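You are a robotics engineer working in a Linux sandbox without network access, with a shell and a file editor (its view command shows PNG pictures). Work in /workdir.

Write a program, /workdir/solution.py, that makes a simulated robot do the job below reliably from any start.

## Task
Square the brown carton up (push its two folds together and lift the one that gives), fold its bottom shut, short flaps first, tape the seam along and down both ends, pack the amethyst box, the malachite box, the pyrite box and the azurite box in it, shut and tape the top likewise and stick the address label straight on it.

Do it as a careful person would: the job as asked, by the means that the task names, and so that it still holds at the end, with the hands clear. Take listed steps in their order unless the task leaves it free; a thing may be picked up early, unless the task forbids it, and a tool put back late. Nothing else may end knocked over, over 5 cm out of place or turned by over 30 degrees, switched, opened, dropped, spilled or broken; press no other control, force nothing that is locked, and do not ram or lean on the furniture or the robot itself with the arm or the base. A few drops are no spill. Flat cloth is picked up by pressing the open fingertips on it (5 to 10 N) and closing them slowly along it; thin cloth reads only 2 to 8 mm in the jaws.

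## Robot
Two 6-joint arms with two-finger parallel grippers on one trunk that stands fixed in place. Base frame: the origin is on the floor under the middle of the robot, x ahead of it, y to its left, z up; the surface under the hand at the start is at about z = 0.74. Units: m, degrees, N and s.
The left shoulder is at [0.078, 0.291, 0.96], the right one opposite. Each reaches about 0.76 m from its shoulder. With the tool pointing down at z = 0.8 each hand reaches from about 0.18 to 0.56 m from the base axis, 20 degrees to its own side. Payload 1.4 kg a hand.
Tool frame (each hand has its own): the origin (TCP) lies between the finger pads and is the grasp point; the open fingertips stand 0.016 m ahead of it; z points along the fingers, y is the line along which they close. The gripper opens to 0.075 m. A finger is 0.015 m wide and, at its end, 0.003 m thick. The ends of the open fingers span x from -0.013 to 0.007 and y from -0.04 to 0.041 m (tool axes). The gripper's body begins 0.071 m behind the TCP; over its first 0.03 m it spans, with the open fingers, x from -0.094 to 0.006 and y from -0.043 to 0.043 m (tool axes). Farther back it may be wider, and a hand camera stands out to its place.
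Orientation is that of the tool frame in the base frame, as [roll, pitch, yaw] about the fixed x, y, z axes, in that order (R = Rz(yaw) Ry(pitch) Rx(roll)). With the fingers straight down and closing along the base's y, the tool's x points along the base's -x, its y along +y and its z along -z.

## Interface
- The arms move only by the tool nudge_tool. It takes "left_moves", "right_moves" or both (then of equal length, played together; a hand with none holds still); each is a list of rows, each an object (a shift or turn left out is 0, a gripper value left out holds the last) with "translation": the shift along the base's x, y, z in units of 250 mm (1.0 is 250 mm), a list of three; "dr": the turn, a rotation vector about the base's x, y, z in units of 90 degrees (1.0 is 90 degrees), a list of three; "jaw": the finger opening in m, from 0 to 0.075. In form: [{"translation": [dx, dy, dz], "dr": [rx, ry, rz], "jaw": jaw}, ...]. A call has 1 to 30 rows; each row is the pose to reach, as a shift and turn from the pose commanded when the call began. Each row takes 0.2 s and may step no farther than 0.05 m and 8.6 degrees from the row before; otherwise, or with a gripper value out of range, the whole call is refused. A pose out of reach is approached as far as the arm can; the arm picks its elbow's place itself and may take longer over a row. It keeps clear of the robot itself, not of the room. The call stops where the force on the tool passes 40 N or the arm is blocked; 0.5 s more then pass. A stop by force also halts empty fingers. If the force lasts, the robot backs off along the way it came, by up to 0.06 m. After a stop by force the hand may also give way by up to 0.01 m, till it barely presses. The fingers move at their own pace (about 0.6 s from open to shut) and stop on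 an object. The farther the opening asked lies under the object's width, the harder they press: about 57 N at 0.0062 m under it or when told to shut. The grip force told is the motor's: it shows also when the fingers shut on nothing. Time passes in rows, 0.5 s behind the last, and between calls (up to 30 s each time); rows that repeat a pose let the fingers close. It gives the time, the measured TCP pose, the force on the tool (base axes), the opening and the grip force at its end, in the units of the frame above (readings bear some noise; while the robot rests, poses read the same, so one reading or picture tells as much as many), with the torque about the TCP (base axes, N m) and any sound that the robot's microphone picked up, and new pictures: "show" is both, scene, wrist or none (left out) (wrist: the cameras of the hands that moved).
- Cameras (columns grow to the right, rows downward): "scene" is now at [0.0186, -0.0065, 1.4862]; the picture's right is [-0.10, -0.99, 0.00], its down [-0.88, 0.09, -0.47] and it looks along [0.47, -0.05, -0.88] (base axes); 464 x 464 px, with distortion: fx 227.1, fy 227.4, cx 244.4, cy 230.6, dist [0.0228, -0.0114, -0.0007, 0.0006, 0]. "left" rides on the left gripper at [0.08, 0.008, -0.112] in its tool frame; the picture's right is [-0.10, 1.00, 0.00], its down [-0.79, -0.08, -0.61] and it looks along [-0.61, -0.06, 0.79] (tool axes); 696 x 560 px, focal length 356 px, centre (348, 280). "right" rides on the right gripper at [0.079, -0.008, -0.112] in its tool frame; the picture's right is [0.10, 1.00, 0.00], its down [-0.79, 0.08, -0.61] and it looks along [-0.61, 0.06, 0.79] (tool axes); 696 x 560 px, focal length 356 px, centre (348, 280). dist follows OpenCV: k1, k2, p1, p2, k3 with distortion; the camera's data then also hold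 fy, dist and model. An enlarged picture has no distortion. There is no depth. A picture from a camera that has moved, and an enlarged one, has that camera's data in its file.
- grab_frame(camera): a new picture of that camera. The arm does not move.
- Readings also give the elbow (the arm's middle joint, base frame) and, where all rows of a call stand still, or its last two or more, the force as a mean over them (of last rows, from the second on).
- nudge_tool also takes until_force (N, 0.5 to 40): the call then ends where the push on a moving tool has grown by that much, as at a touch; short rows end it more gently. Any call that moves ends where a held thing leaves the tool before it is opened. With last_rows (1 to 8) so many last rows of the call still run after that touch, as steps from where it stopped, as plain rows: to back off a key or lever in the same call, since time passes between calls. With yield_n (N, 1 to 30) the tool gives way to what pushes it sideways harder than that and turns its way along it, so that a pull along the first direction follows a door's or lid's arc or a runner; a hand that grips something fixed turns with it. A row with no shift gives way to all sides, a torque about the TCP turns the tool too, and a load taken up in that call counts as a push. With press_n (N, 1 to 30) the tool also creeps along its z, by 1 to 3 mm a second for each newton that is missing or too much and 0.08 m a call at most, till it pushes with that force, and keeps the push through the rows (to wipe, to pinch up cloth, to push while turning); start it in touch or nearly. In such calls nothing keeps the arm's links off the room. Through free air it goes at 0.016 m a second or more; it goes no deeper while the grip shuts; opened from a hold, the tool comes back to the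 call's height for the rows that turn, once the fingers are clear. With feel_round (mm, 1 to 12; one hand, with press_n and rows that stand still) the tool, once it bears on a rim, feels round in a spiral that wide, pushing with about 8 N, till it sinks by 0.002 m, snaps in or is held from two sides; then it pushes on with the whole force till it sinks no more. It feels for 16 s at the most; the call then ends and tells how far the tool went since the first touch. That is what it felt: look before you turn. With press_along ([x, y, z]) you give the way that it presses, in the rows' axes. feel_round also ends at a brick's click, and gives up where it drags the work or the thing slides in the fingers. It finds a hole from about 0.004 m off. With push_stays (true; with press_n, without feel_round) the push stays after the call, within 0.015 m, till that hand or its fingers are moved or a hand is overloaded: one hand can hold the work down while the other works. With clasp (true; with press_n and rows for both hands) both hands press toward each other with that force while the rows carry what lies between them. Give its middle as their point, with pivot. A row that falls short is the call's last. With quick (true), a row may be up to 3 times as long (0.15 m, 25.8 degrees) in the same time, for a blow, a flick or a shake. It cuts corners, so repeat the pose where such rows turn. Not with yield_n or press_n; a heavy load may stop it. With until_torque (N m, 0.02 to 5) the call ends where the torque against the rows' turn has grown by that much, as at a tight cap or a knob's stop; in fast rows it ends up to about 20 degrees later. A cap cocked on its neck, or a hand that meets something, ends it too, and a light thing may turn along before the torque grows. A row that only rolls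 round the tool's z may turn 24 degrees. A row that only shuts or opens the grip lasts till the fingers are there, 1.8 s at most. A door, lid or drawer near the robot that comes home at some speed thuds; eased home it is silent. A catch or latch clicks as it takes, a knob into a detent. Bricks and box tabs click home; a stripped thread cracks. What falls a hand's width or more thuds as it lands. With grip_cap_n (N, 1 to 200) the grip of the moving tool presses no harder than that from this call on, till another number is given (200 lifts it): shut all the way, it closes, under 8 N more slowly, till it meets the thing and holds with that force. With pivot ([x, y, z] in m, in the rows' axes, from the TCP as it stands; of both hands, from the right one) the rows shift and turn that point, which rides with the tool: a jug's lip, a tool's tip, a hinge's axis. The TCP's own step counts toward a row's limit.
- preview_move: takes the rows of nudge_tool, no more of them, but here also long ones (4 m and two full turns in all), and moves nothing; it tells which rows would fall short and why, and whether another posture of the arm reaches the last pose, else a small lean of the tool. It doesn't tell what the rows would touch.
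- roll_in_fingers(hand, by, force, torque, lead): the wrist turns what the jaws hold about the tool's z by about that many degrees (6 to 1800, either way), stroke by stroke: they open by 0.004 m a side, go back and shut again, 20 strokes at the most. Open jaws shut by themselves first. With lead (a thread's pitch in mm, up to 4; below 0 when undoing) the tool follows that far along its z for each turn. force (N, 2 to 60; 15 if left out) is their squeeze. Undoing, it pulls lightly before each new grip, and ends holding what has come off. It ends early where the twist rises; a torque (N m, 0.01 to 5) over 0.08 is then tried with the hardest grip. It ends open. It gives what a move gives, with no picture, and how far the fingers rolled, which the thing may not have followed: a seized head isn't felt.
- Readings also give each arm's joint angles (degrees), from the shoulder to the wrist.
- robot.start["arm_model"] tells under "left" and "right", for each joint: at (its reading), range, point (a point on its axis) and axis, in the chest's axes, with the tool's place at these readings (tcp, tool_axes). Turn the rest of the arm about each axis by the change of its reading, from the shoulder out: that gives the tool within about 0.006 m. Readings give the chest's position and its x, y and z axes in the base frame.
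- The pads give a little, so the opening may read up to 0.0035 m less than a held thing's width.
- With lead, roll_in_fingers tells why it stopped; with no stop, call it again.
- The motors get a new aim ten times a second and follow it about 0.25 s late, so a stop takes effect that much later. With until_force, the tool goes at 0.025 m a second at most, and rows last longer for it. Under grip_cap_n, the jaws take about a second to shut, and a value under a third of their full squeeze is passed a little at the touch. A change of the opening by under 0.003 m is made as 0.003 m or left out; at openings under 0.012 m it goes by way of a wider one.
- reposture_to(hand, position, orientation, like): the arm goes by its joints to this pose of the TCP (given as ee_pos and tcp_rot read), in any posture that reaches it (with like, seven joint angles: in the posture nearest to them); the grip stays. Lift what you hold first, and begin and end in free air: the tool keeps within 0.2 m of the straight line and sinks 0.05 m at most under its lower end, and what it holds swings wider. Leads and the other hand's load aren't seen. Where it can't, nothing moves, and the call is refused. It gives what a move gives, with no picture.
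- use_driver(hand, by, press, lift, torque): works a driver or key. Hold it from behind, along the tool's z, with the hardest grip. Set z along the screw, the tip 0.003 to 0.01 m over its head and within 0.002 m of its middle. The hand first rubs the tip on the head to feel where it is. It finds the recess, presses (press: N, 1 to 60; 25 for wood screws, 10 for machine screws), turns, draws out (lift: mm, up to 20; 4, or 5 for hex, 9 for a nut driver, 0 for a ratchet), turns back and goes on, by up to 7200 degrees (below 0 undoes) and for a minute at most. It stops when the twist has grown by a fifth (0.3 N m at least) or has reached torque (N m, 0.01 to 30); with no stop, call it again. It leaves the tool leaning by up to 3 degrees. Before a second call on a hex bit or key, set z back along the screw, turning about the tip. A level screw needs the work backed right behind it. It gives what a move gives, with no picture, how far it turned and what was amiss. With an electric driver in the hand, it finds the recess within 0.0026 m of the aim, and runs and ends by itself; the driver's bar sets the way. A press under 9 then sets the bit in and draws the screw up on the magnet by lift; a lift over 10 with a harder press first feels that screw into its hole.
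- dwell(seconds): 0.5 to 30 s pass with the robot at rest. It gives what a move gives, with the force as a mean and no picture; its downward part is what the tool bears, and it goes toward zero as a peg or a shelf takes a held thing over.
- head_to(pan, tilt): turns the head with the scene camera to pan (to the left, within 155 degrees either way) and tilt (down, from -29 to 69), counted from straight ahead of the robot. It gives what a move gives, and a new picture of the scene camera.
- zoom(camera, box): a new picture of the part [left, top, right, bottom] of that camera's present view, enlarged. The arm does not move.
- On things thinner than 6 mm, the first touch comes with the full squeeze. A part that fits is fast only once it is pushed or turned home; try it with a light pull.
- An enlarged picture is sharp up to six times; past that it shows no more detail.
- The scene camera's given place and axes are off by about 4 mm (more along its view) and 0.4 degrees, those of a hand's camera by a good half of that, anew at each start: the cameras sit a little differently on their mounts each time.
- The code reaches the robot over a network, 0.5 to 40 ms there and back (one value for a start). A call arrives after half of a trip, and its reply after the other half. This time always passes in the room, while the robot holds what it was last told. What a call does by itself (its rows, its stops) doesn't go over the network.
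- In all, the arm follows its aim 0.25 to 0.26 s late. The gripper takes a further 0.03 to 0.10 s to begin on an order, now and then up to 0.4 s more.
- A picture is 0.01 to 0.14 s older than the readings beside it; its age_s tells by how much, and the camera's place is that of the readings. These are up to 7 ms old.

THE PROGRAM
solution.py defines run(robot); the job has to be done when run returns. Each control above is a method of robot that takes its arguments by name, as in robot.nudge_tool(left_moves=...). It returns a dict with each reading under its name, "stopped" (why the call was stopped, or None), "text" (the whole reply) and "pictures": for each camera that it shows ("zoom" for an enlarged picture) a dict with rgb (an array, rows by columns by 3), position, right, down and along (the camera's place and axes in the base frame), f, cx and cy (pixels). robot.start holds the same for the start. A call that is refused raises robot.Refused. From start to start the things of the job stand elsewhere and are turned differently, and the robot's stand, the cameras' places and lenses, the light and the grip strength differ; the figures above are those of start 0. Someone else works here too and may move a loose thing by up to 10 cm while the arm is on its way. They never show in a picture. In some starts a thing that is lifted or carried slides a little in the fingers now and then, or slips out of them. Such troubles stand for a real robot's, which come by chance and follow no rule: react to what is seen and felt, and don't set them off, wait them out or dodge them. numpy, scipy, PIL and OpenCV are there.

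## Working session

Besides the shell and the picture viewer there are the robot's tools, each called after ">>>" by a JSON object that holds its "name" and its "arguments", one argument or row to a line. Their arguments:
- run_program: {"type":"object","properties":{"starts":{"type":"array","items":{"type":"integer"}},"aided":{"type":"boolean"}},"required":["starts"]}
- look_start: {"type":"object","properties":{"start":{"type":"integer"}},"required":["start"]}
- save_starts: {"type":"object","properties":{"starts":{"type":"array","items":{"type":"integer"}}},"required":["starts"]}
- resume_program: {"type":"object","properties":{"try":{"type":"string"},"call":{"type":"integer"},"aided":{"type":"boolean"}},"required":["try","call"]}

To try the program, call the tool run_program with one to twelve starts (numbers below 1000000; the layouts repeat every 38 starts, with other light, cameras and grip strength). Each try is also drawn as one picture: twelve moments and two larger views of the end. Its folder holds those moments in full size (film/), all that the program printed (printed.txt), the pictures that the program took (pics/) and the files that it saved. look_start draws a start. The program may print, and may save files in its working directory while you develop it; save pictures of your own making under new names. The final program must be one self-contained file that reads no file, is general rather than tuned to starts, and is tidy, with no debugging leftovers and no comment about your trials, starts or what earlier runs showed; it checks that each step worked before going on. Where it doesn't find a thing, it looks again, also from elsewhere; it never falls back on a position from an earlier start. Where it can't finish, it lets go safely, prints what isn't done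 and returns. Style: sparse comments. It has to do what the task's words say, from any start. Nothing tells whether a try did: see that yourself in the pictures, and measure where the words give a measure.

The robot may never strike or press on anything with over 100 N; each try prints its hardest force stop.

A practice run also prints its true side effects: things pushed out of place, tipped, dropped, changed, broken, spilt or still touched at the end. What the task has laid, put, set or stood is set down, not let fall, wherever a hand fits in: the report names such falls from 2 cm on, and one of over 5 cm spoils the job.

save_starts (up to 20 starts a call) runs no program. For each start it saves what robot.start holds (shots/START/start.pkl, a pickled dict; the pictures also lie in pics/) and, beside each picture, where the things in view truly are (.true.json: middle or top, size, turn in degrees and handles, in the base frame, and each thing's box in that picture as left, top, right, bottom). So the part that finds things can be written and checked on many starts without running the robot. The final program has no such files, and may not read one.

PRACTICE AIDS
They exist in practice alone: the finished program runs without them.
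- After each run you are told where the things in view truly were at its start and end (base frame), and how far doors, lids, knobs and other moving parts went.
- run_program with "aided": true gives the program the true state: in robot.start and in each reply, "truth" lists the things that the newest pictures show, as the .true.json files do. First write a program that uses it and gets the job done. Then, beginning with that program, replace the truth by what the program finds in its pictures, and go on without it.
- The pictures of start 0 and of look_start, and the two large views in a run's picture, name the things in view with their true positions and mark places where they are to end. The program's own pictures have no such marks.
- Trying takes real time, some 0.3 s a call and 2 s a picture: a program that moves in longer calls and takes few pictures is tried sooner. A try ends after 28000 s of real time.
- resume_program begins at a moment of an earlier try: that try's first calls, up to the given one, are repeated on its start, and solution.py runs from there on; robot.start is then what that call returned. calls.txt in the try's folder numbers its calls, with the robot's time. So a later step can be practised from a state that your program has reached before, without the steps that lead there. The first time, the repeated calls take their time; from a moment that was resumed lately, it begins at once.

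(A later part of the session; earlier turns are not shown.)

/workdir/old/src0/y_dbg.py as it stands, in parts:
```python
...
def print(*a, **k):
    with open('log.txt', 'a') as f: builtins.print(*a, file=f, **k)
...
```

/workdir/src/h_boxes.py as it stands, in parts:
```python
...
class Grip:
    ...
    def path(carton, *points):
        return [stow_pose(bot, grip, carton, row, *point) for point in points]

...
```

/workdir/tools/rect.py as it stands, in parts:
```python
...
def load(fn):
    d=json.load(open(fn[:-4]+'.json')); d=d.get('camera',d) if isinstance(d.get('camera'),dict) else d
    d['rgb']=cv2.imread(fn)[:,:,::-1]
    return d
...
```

View /tmp/ends.png

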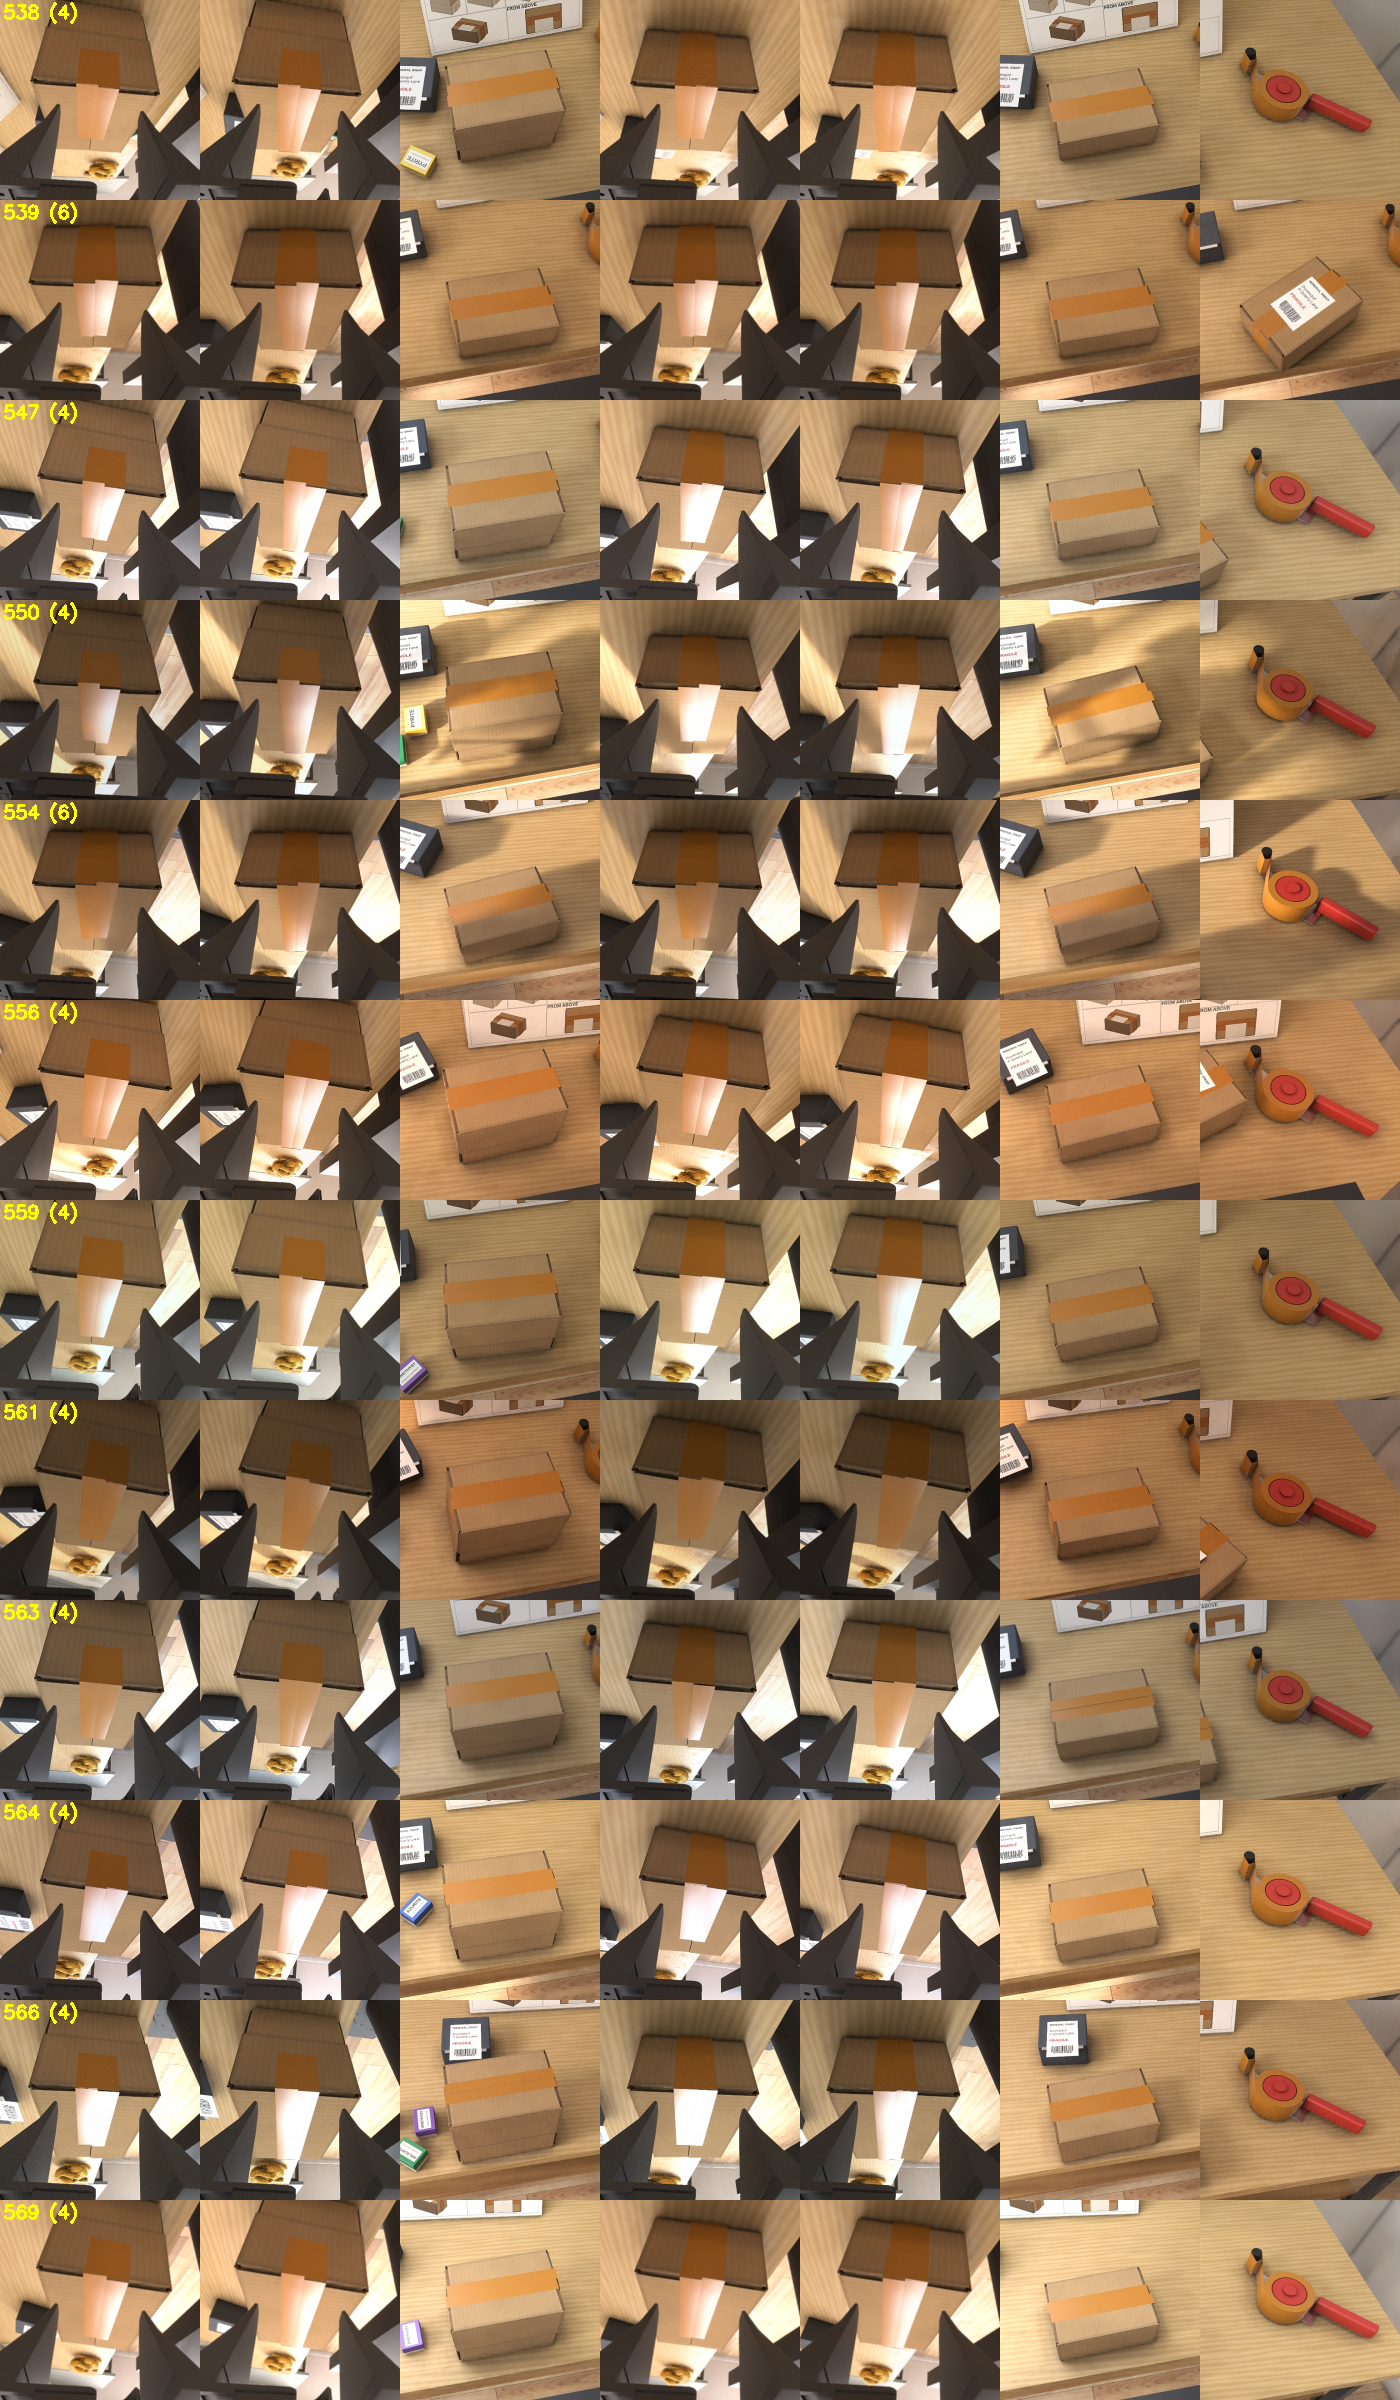

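View /tmp/final.png

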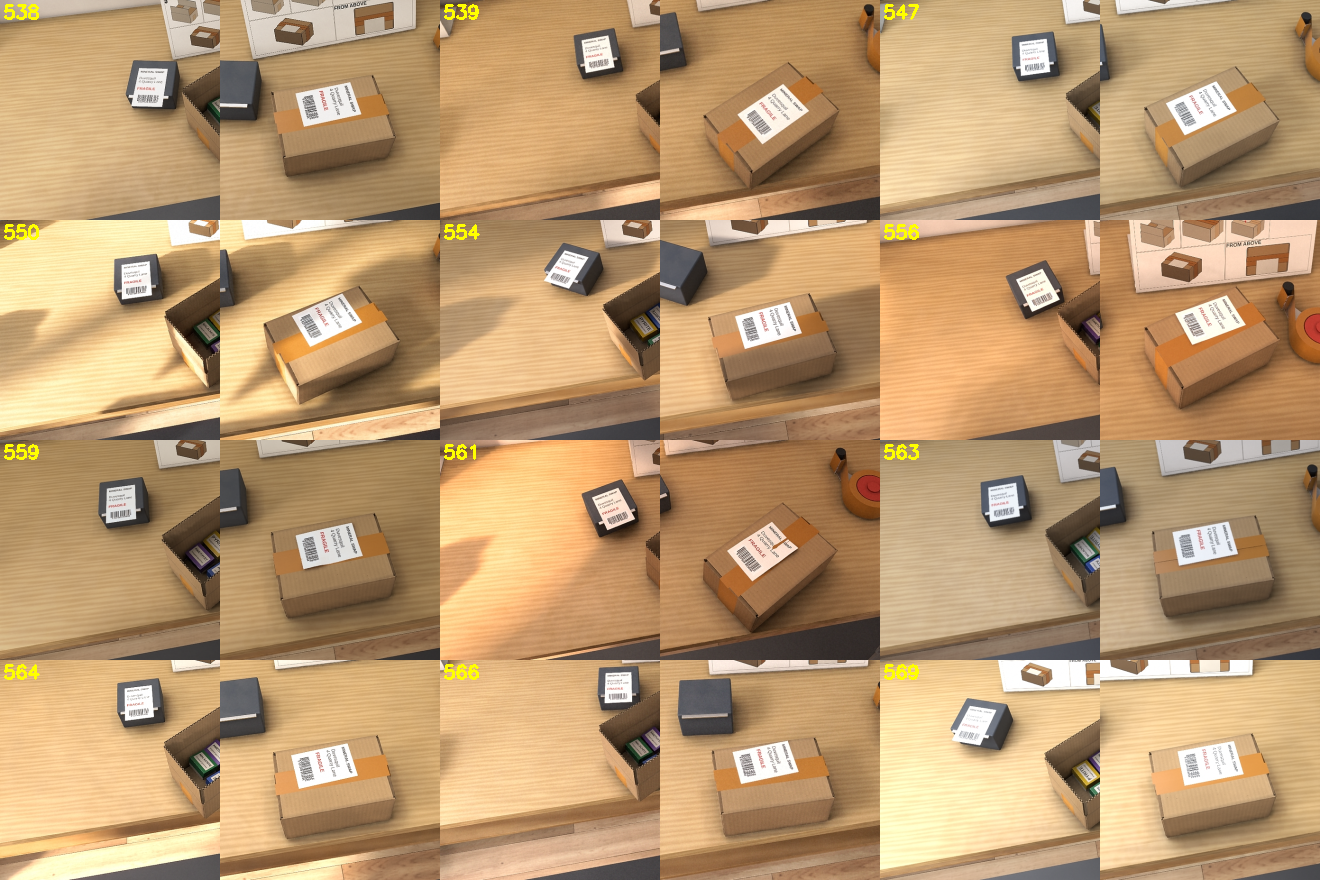

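```bash
cd /workdir && python3 - <<'E'
import glob,json,os,cv2,numpy as np
def files(s):
    return sorted(glob.glob(f'/workdir/runs/133_start{s}/pics/*.png'),key=lambda f:int(os.path.basename(f).split('_')[0]))
rows=[]
for s in (539,554):
    fs=files(s); J={f:json.load(open(f[:-4]+'.json')) for f in fs}
    ends=[i for i,f in enumerate(fs) if f.endswith('_right.png') and J[f]['along'][1]>0.6 and J[f]['position'][1]>-0.5 and i>0]
    print(s,[(os.path.basename(fs[i]),np.round(J[fs[i]]['position'],2).tolist()) for i in ends])
    rows.append(np.hstack([cv2.resize(cv2.imread(f),(200,200),interpolation=cv2.INTER_AREA) for f in [fs[i] for i in ends]+[fs[ends[1]+1]]]))
big=[]
for s in (561,563,559):
    fs=files(s)
    def aim(f):
        j=json.load(open(f[:-4]+'.json')); n=cv2.imread(f).shape; p=np.array(j['position']); a=np.array(j['along'])+np.array(j['right'])*(n[1]/2-j['cx'])/j['f']+np.array(j['down'])*(n[0]/2-j['cy'])/j['f']; return p+a*(0.85-p[2])/a[2]
    f=[f for f in fs[-12:] if 'zoom' in f and aim(f)[1]>-0.3][-1]; print(f)
    big.append(cv2.resize(cv2.imread(f)[110:400,85:375],(466,466),interpolation=cv2.INTER_CUBIC))
big=np.hstack(big+[np.zeros((466,2,3),np.uint8)])
cv2.imwrite('/tmp/m2.png',np.vstack(rows+[big]))
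E
cat src/j_label.py
```

```text
539 [('073_right.png', [0.55, -0.18, 0.85]), ('076_right.png', [0.56, -0.18, 0.82]), ('346_right.png', [0.34, -0.38, 1.03]), ('414_right.png', [0.33, -0.36, 1.03]), ('722_right.png', [0.36, -0.37, 0.96]), ('856_right.png', [0.35, -0.37, 0.96])]
554 [('049_right.png', [0.61, -0.21, 0.85]), ('051_right.png', [0.62, -0.2, 0.82]), ('229_right.png', [0.39, -0.33, 1.03]), ('309_right.png', [0.39, -0.31, 1.03]), ('723_right.png', [0.42, -0.31, 0.96]), ('822_right.png', [0.43, -0.3, 0.96])]
/workdir/runs/133_start561/pics/747_zoom.png
/workdir/runs/133_start563/pics/801_zoom.png
/workdir/runs/133_start559/pics/734_zoom.png


# ------------------------------------------------------------------- label

NEARING = ((-0.035, 0.03, 0.03), (-0.03, 0.015, 0.03), (-0.018, 0.01, 0.03), (0.016, -0.008, 0.03))
PEELING = ((0.012, 0.002), (0, 0.007), (-0.02, 0.012), (-0.045, 0.03), (-0.075, 0.06), (-0.095, 0.1), (-0.095, 0.135))
LAYING = ((0.028, 0.115), (0.028, 0.08), (0.022, 0.065), (0.012, 0.048), (0.004, 0.03), (0, 0.012), (0, 0.006))


def pinching(bot, P, yaw, flip, jaw):
    """The left hand slanting down to P with one finger over the other; flip tells which."""
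    return {'left': bot.pose('left', P, frame(heading(yaw) * cos(36) - UP * sin(36), -UP * flip), jaw, vec(-0.003, 0, 0.016))}


def at_label(bot, label, flip, inward, up=0.0, jaw=None):
    return pinching(bot, label.place((inward - LABEL[0] / 2, 0, LABEL_Z + up)), label.yaw, flip, jaw)


def label_place(job, carton, right=0.0, up=0.0):
    """A point over the label's place, between the seam and the carton's front wall."""
    return carton.at(right, 0.02 * job.label_side, up + 0.002)


def laying(job, carton, flip, right, up, jaw=None, twist=0.0):
    return pinching(job.bot, label_place(job, carton, right - 0.04, up), carton.yaw - 90 - twist, flip, jaw)


def pressing(job, carton, right, up, force=0.0):
    return {'right': job.bot.pose('right', label_place(job, carton, right, up), down(carton.yaw / 2, 10, 25), 0, force=-UP * force)}


def plan_label(job):
    """Where the carton should stand, and the flip of the hand, so that the label can be both taken and laid."""
    bot, others = job.bot, job.blocks(job.carton) + job.gun_home.blocks()
    taking = {flip: [at_label(bot, job.label, flip, *where)['left'] for where in NEARING + PEELING] for flip in (1, -1)}
    reach = {flip: min(room('left', pose) for pose in poses) for flip, poses in taking.items()}
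    swept = {flip: bot.sweep(*({'left': pose} for pose in poses)) for flip, poses in taking.items()}

    def margin(carton, flip):
        least = min(reach[flip], 1000 * gap(*swept[flip], carton.blocks()) - 6)
        if least < -8:
            return least
        goals = [laying(job, carton, flip, *where, twist=twist) for where in (LAYING[0], (-0.08, 0.06)) for twist in (-5, 5)]
        least = min(least, least_room(*goals, pressing(job, carton, 0.035, 0.035), pressing(job, carton, -0.04, 0.035)))
        if carton is job.carton or least < 0:
            return least
        clasp = Clasp(carton.middle, carton.yaw, best_pitch(bot, job.carton, carton))
        return min(least, clasp.reach(bot), 1000 * gap(*bot.sweep(clasp.goal(bot, out=0.03)), others),
                   1000 * gap(level(carton.centre, 0.78)[None], 0.13, others))
    places = [replace(job.carton, centre=job.spot + vec(x, y, 0), yaw=yaw) for x in np.arange(-0.03, 0.1, 0.03)
              for y in np.arange(0, -0.14, -0.025) for yaw in (0, 20, 30) if job.spot[0] + x > job.table_from + 0.08]
    places.sort(key=lambda carton: apart(carton.centre, job.spot) + carton.yaw / 600)
    rated = []
    for plan in itertools.product([job.carton, *places], (1, -1)):
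        rated.append((margin(*plan), plan))
        if rated[-1][0] >= min(7, max(reach.values())):
            break
    return max(rated, key=lambda r: r[0])[1]


def take_label(job):
    bot = job.bot

    def at(label, *where):
        return at_label(bot, label, job.label_flip, *where)

    def see_closely(label, reach, swing):
        pic = job.look_from('left')
        label, score = fit(pic, label, reach, swing, 0.8 * reach)
        return fit_tilted(pic, label, vec(-LABEL[0] / 2, 0, LABEL_Z)), score
    for _ in range(3):
        job.park()
        job.label = job.find('label', find_label, job.label, 0.35)
        there, job.label_flip = plan_label(job)
        print('   plan', mm(there.centre), round(there.yaw), job.label_flip)
        if there is not job.carton:
            job.spot = level(there.centre)
            straighten(job, there.yaw, 5)
            job.park()
        job.travel(at(job.label, *NEARING[0]))
        bot.go(at(job.label, *NEARING[1]))
        bot.settle('left')
        seen, score = see_closely(job.label, 0.036, 10)
        print('   label', round(score, 2), mm(seen.centre - job.label.centre), round(seen.yaw - job.label.yaw))
        if score > 0.5:
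            break
    else:
        raise Trouble('the label does not stay put')
    bot.go(at(seen, *NEARING[2]))
    bot.settle('left')
    seen = see_closely(seen, 0.02, 5)[0]
    inward, up, jaw = NEARING[3]
    for less in (0, 0.008):
        bot.go(at(seen, inward - less, up + less / 2, jaw), step=0.008, hold=1)
        bot.settle('left')
        bot.grip('left', 0, rows=6, grip_cap_n=15)
        if bot.grip('left', 0, rows=4, grip_cap_n=200) < 0.003:
            break
        bot.grip('left', jaw)
    else:
        raise Trouble('the fingers catch on the feeder')
    job.label_state = 'held'
    bot.go(*[at(seen, *where) for where in PEELING], step=0.01)


def check_label_is_off(job):
    label = find_label([job.look(level(job.label.centre, LABEL_Z), 0.3)])
    if label is not None and not label.differs(job.label, 0.03, 15):
        job.label_state = 'on its feeder'
        raise Trouble('the label did not come off its feeder')


def lay_label(job):
    """Lays it along the seam; the right hand presses it on before the left lets go."""
    bot, twist = job.bot, 0.0

    def lay(right, up, jaw=None):
        return laying(job, job.carton, job.label_flip, right, up, jaw, twist)
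    bot.load['left'] = ([(x, 0.024 * job.label_flip, 0.113, 0.012) for x in (-0.038, 0, 0.038)],)  # the label's drooping end
    job.travel(lay(*LAYING[0]), pace=0.025)
    bot.settle('left')
    check_label_is_off(job)
    job.see_carton()
    job.travel(lay(*LAYING[0]))
    bot.settle('left')
    bot.load['left'] = ()
    # With the other flip the gripper hides the label.
    if job.label_flip > 0:
        twist = np.clip(held_label_twist(job.look(job.carton.at(0, 0, 0.08), 0.3), bot.point('left'), job.carton.yaw - 90), -5, 5)
    print('   twist', round(twist, 1))
    bot.go(*[lay(*where) for where in LAYING[1:]], step=0.008)
    job.label_state = 'laid'
    press_label(job, 0.035)
    bot.go(lay(0, 0.008, 0.01), hold=3)
    bot.go(lay(-0.04, 0.012), step=0.006)
    bot.go(lay(-0.08, 0.06))


def press_label(job, right):
    job.bot.go({'right': job.bot.shifted('right', UP * 0.05)})
    job.travel(pressing(job, job.carton, right, 0.035))
    job.bot.go(pressing(job, job.carton, right, 0.004), pressing(job, job.carton, right, 0, 5), step=0.012)


def stick_label(job):
    if job.label_state == 'on its feeder':
        take_label(job)
    if job.label_state == 'held':
        lay_label(job)
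    job.park('left')
    for right in (0, -0.04):
        press_label(job, right)
    job.bot.go({'right': job.bot.shifted('right', UP * 0.07)})
    job.park()
    check_label_is_off(job)
    label = find_label([job.see_carton()], job.carton.hinge + 0.003)
    print('   stuck', label and (mm(label.centre - job.carton.centre), round(label.yaw - job.carton.yaw)))
    if label is None or apart(label.centre, label_place(job, job.carton)) > 0.035 or abs(wrap(label.yaw - job.carton.yaw + 90, 180)) > 10:
        raise Trouble('the label is not straight on the carton')
```

View /tmp/m2.png

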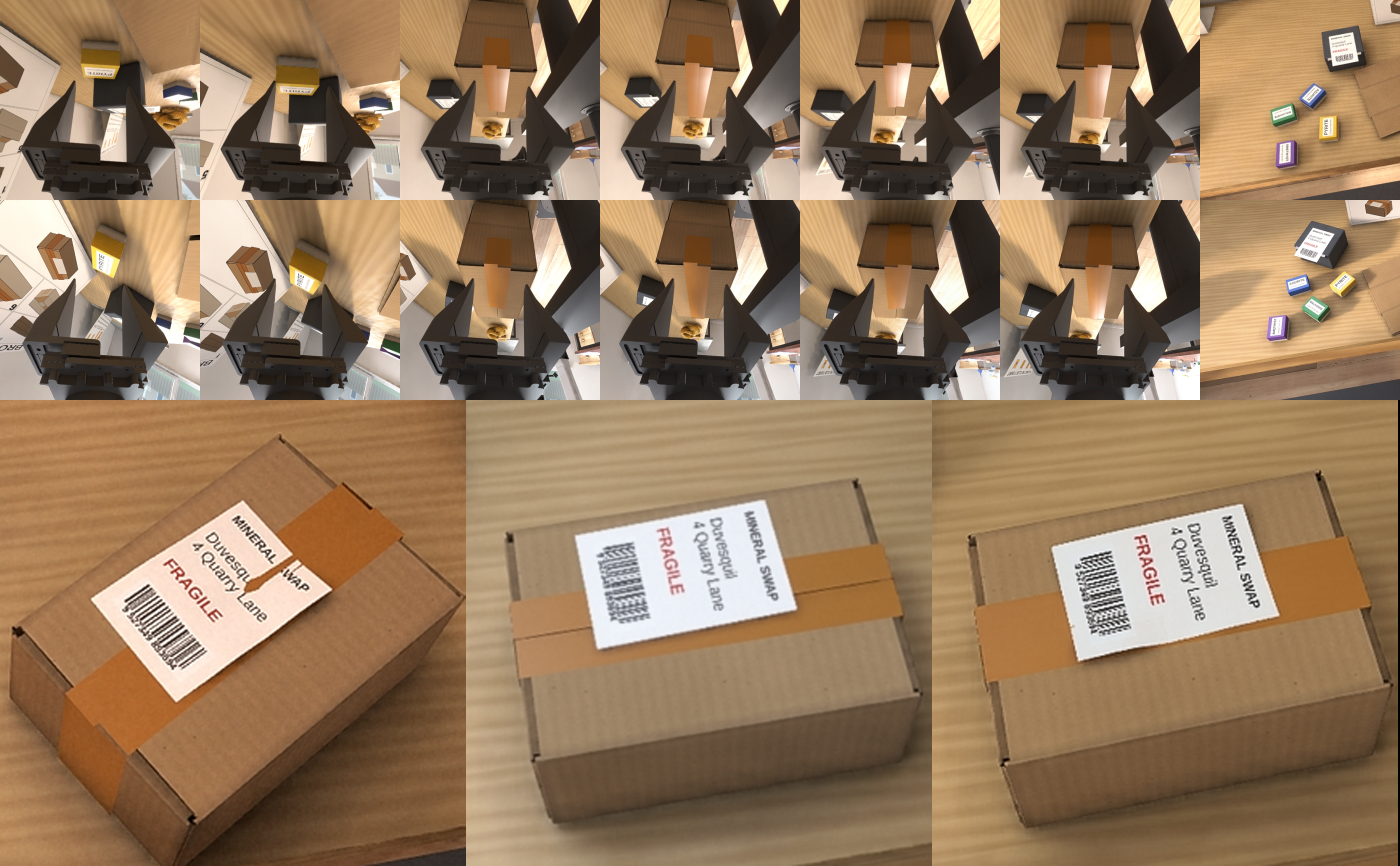

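```bash
cd /workdir && cmp solution.py old/final_c.py && cmp solution.py runs/133_start538/solution.py && cmp solution.py runs/131_start456/solution.py && echo "final file = tested file"; grep -nE "open\(|truth|pickle|\.json" solution.py; for d in runs/131_* runs/133_*; do echo "$(basename $d) slips=$(grep -c 'left the tool' $d/printed.txt) other=$(grep -vcE 'left the tool|All done' $d/printed.txt) $(tail -1 $d/printed.txt | cut -c1-9)"; done | column -c 150
```

```text
final file = tested file
552:    def is_open(self):
1351:def push_open(job):
1388:        push_open(job)bash: column: command not found
```

```bash
cd /workdir && for d in runs/131_* runs/133_*; do echo -n "$(basename $d) slips=$(grep -c 'left the tool' $d/printed.txt) other=$(grep -vcE 'left the tool|All done' $d/printed.txt) $(tail -1 $d/printed.txt | cut -c1-9); "; done
```

```text
131_start456 slips=0 other=1 All done.; 131_start458 slips=0 other=0 All done.; 131_start459 slips=0 other=0 All done.; 131_start461 slips=0 other=1 All done.; 131_start464 slips=0 other=0 All done.; 131_start467 slips=0 other=0 All done.; 131_start468 slips=1 other=8 Not done:; 131_start470 slips=0 other=0 All done.; 131_start473 slips=2 other=0 All done.; 131_start482 slips=0 other=0 All done.; 131_start484 slips=0 other=0 All done.; 131_start507 slips=0 other=0 All done.; 133_start538 slips=3 other=2 All done.; 133_start539 slips=1 other=1 All done.; 133_start547 slips=0 other=0 All done.; 133_start550 slips=0 other=0 All done.; 133_start554 slips=3 other=1 All done.; 133_start556 slips=1 other=0 All done.; 133_start559 slips=0 other=0 All done.; 133_start561 slips=1 other=0 All done.; 133_start563 slips=1 other=0 All done.; 133_start564 slips=0 other=0 All done.; 133_start566 slips=2 other=0 All done.; 133_start569 slips=0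 other=0 All done.; 
```

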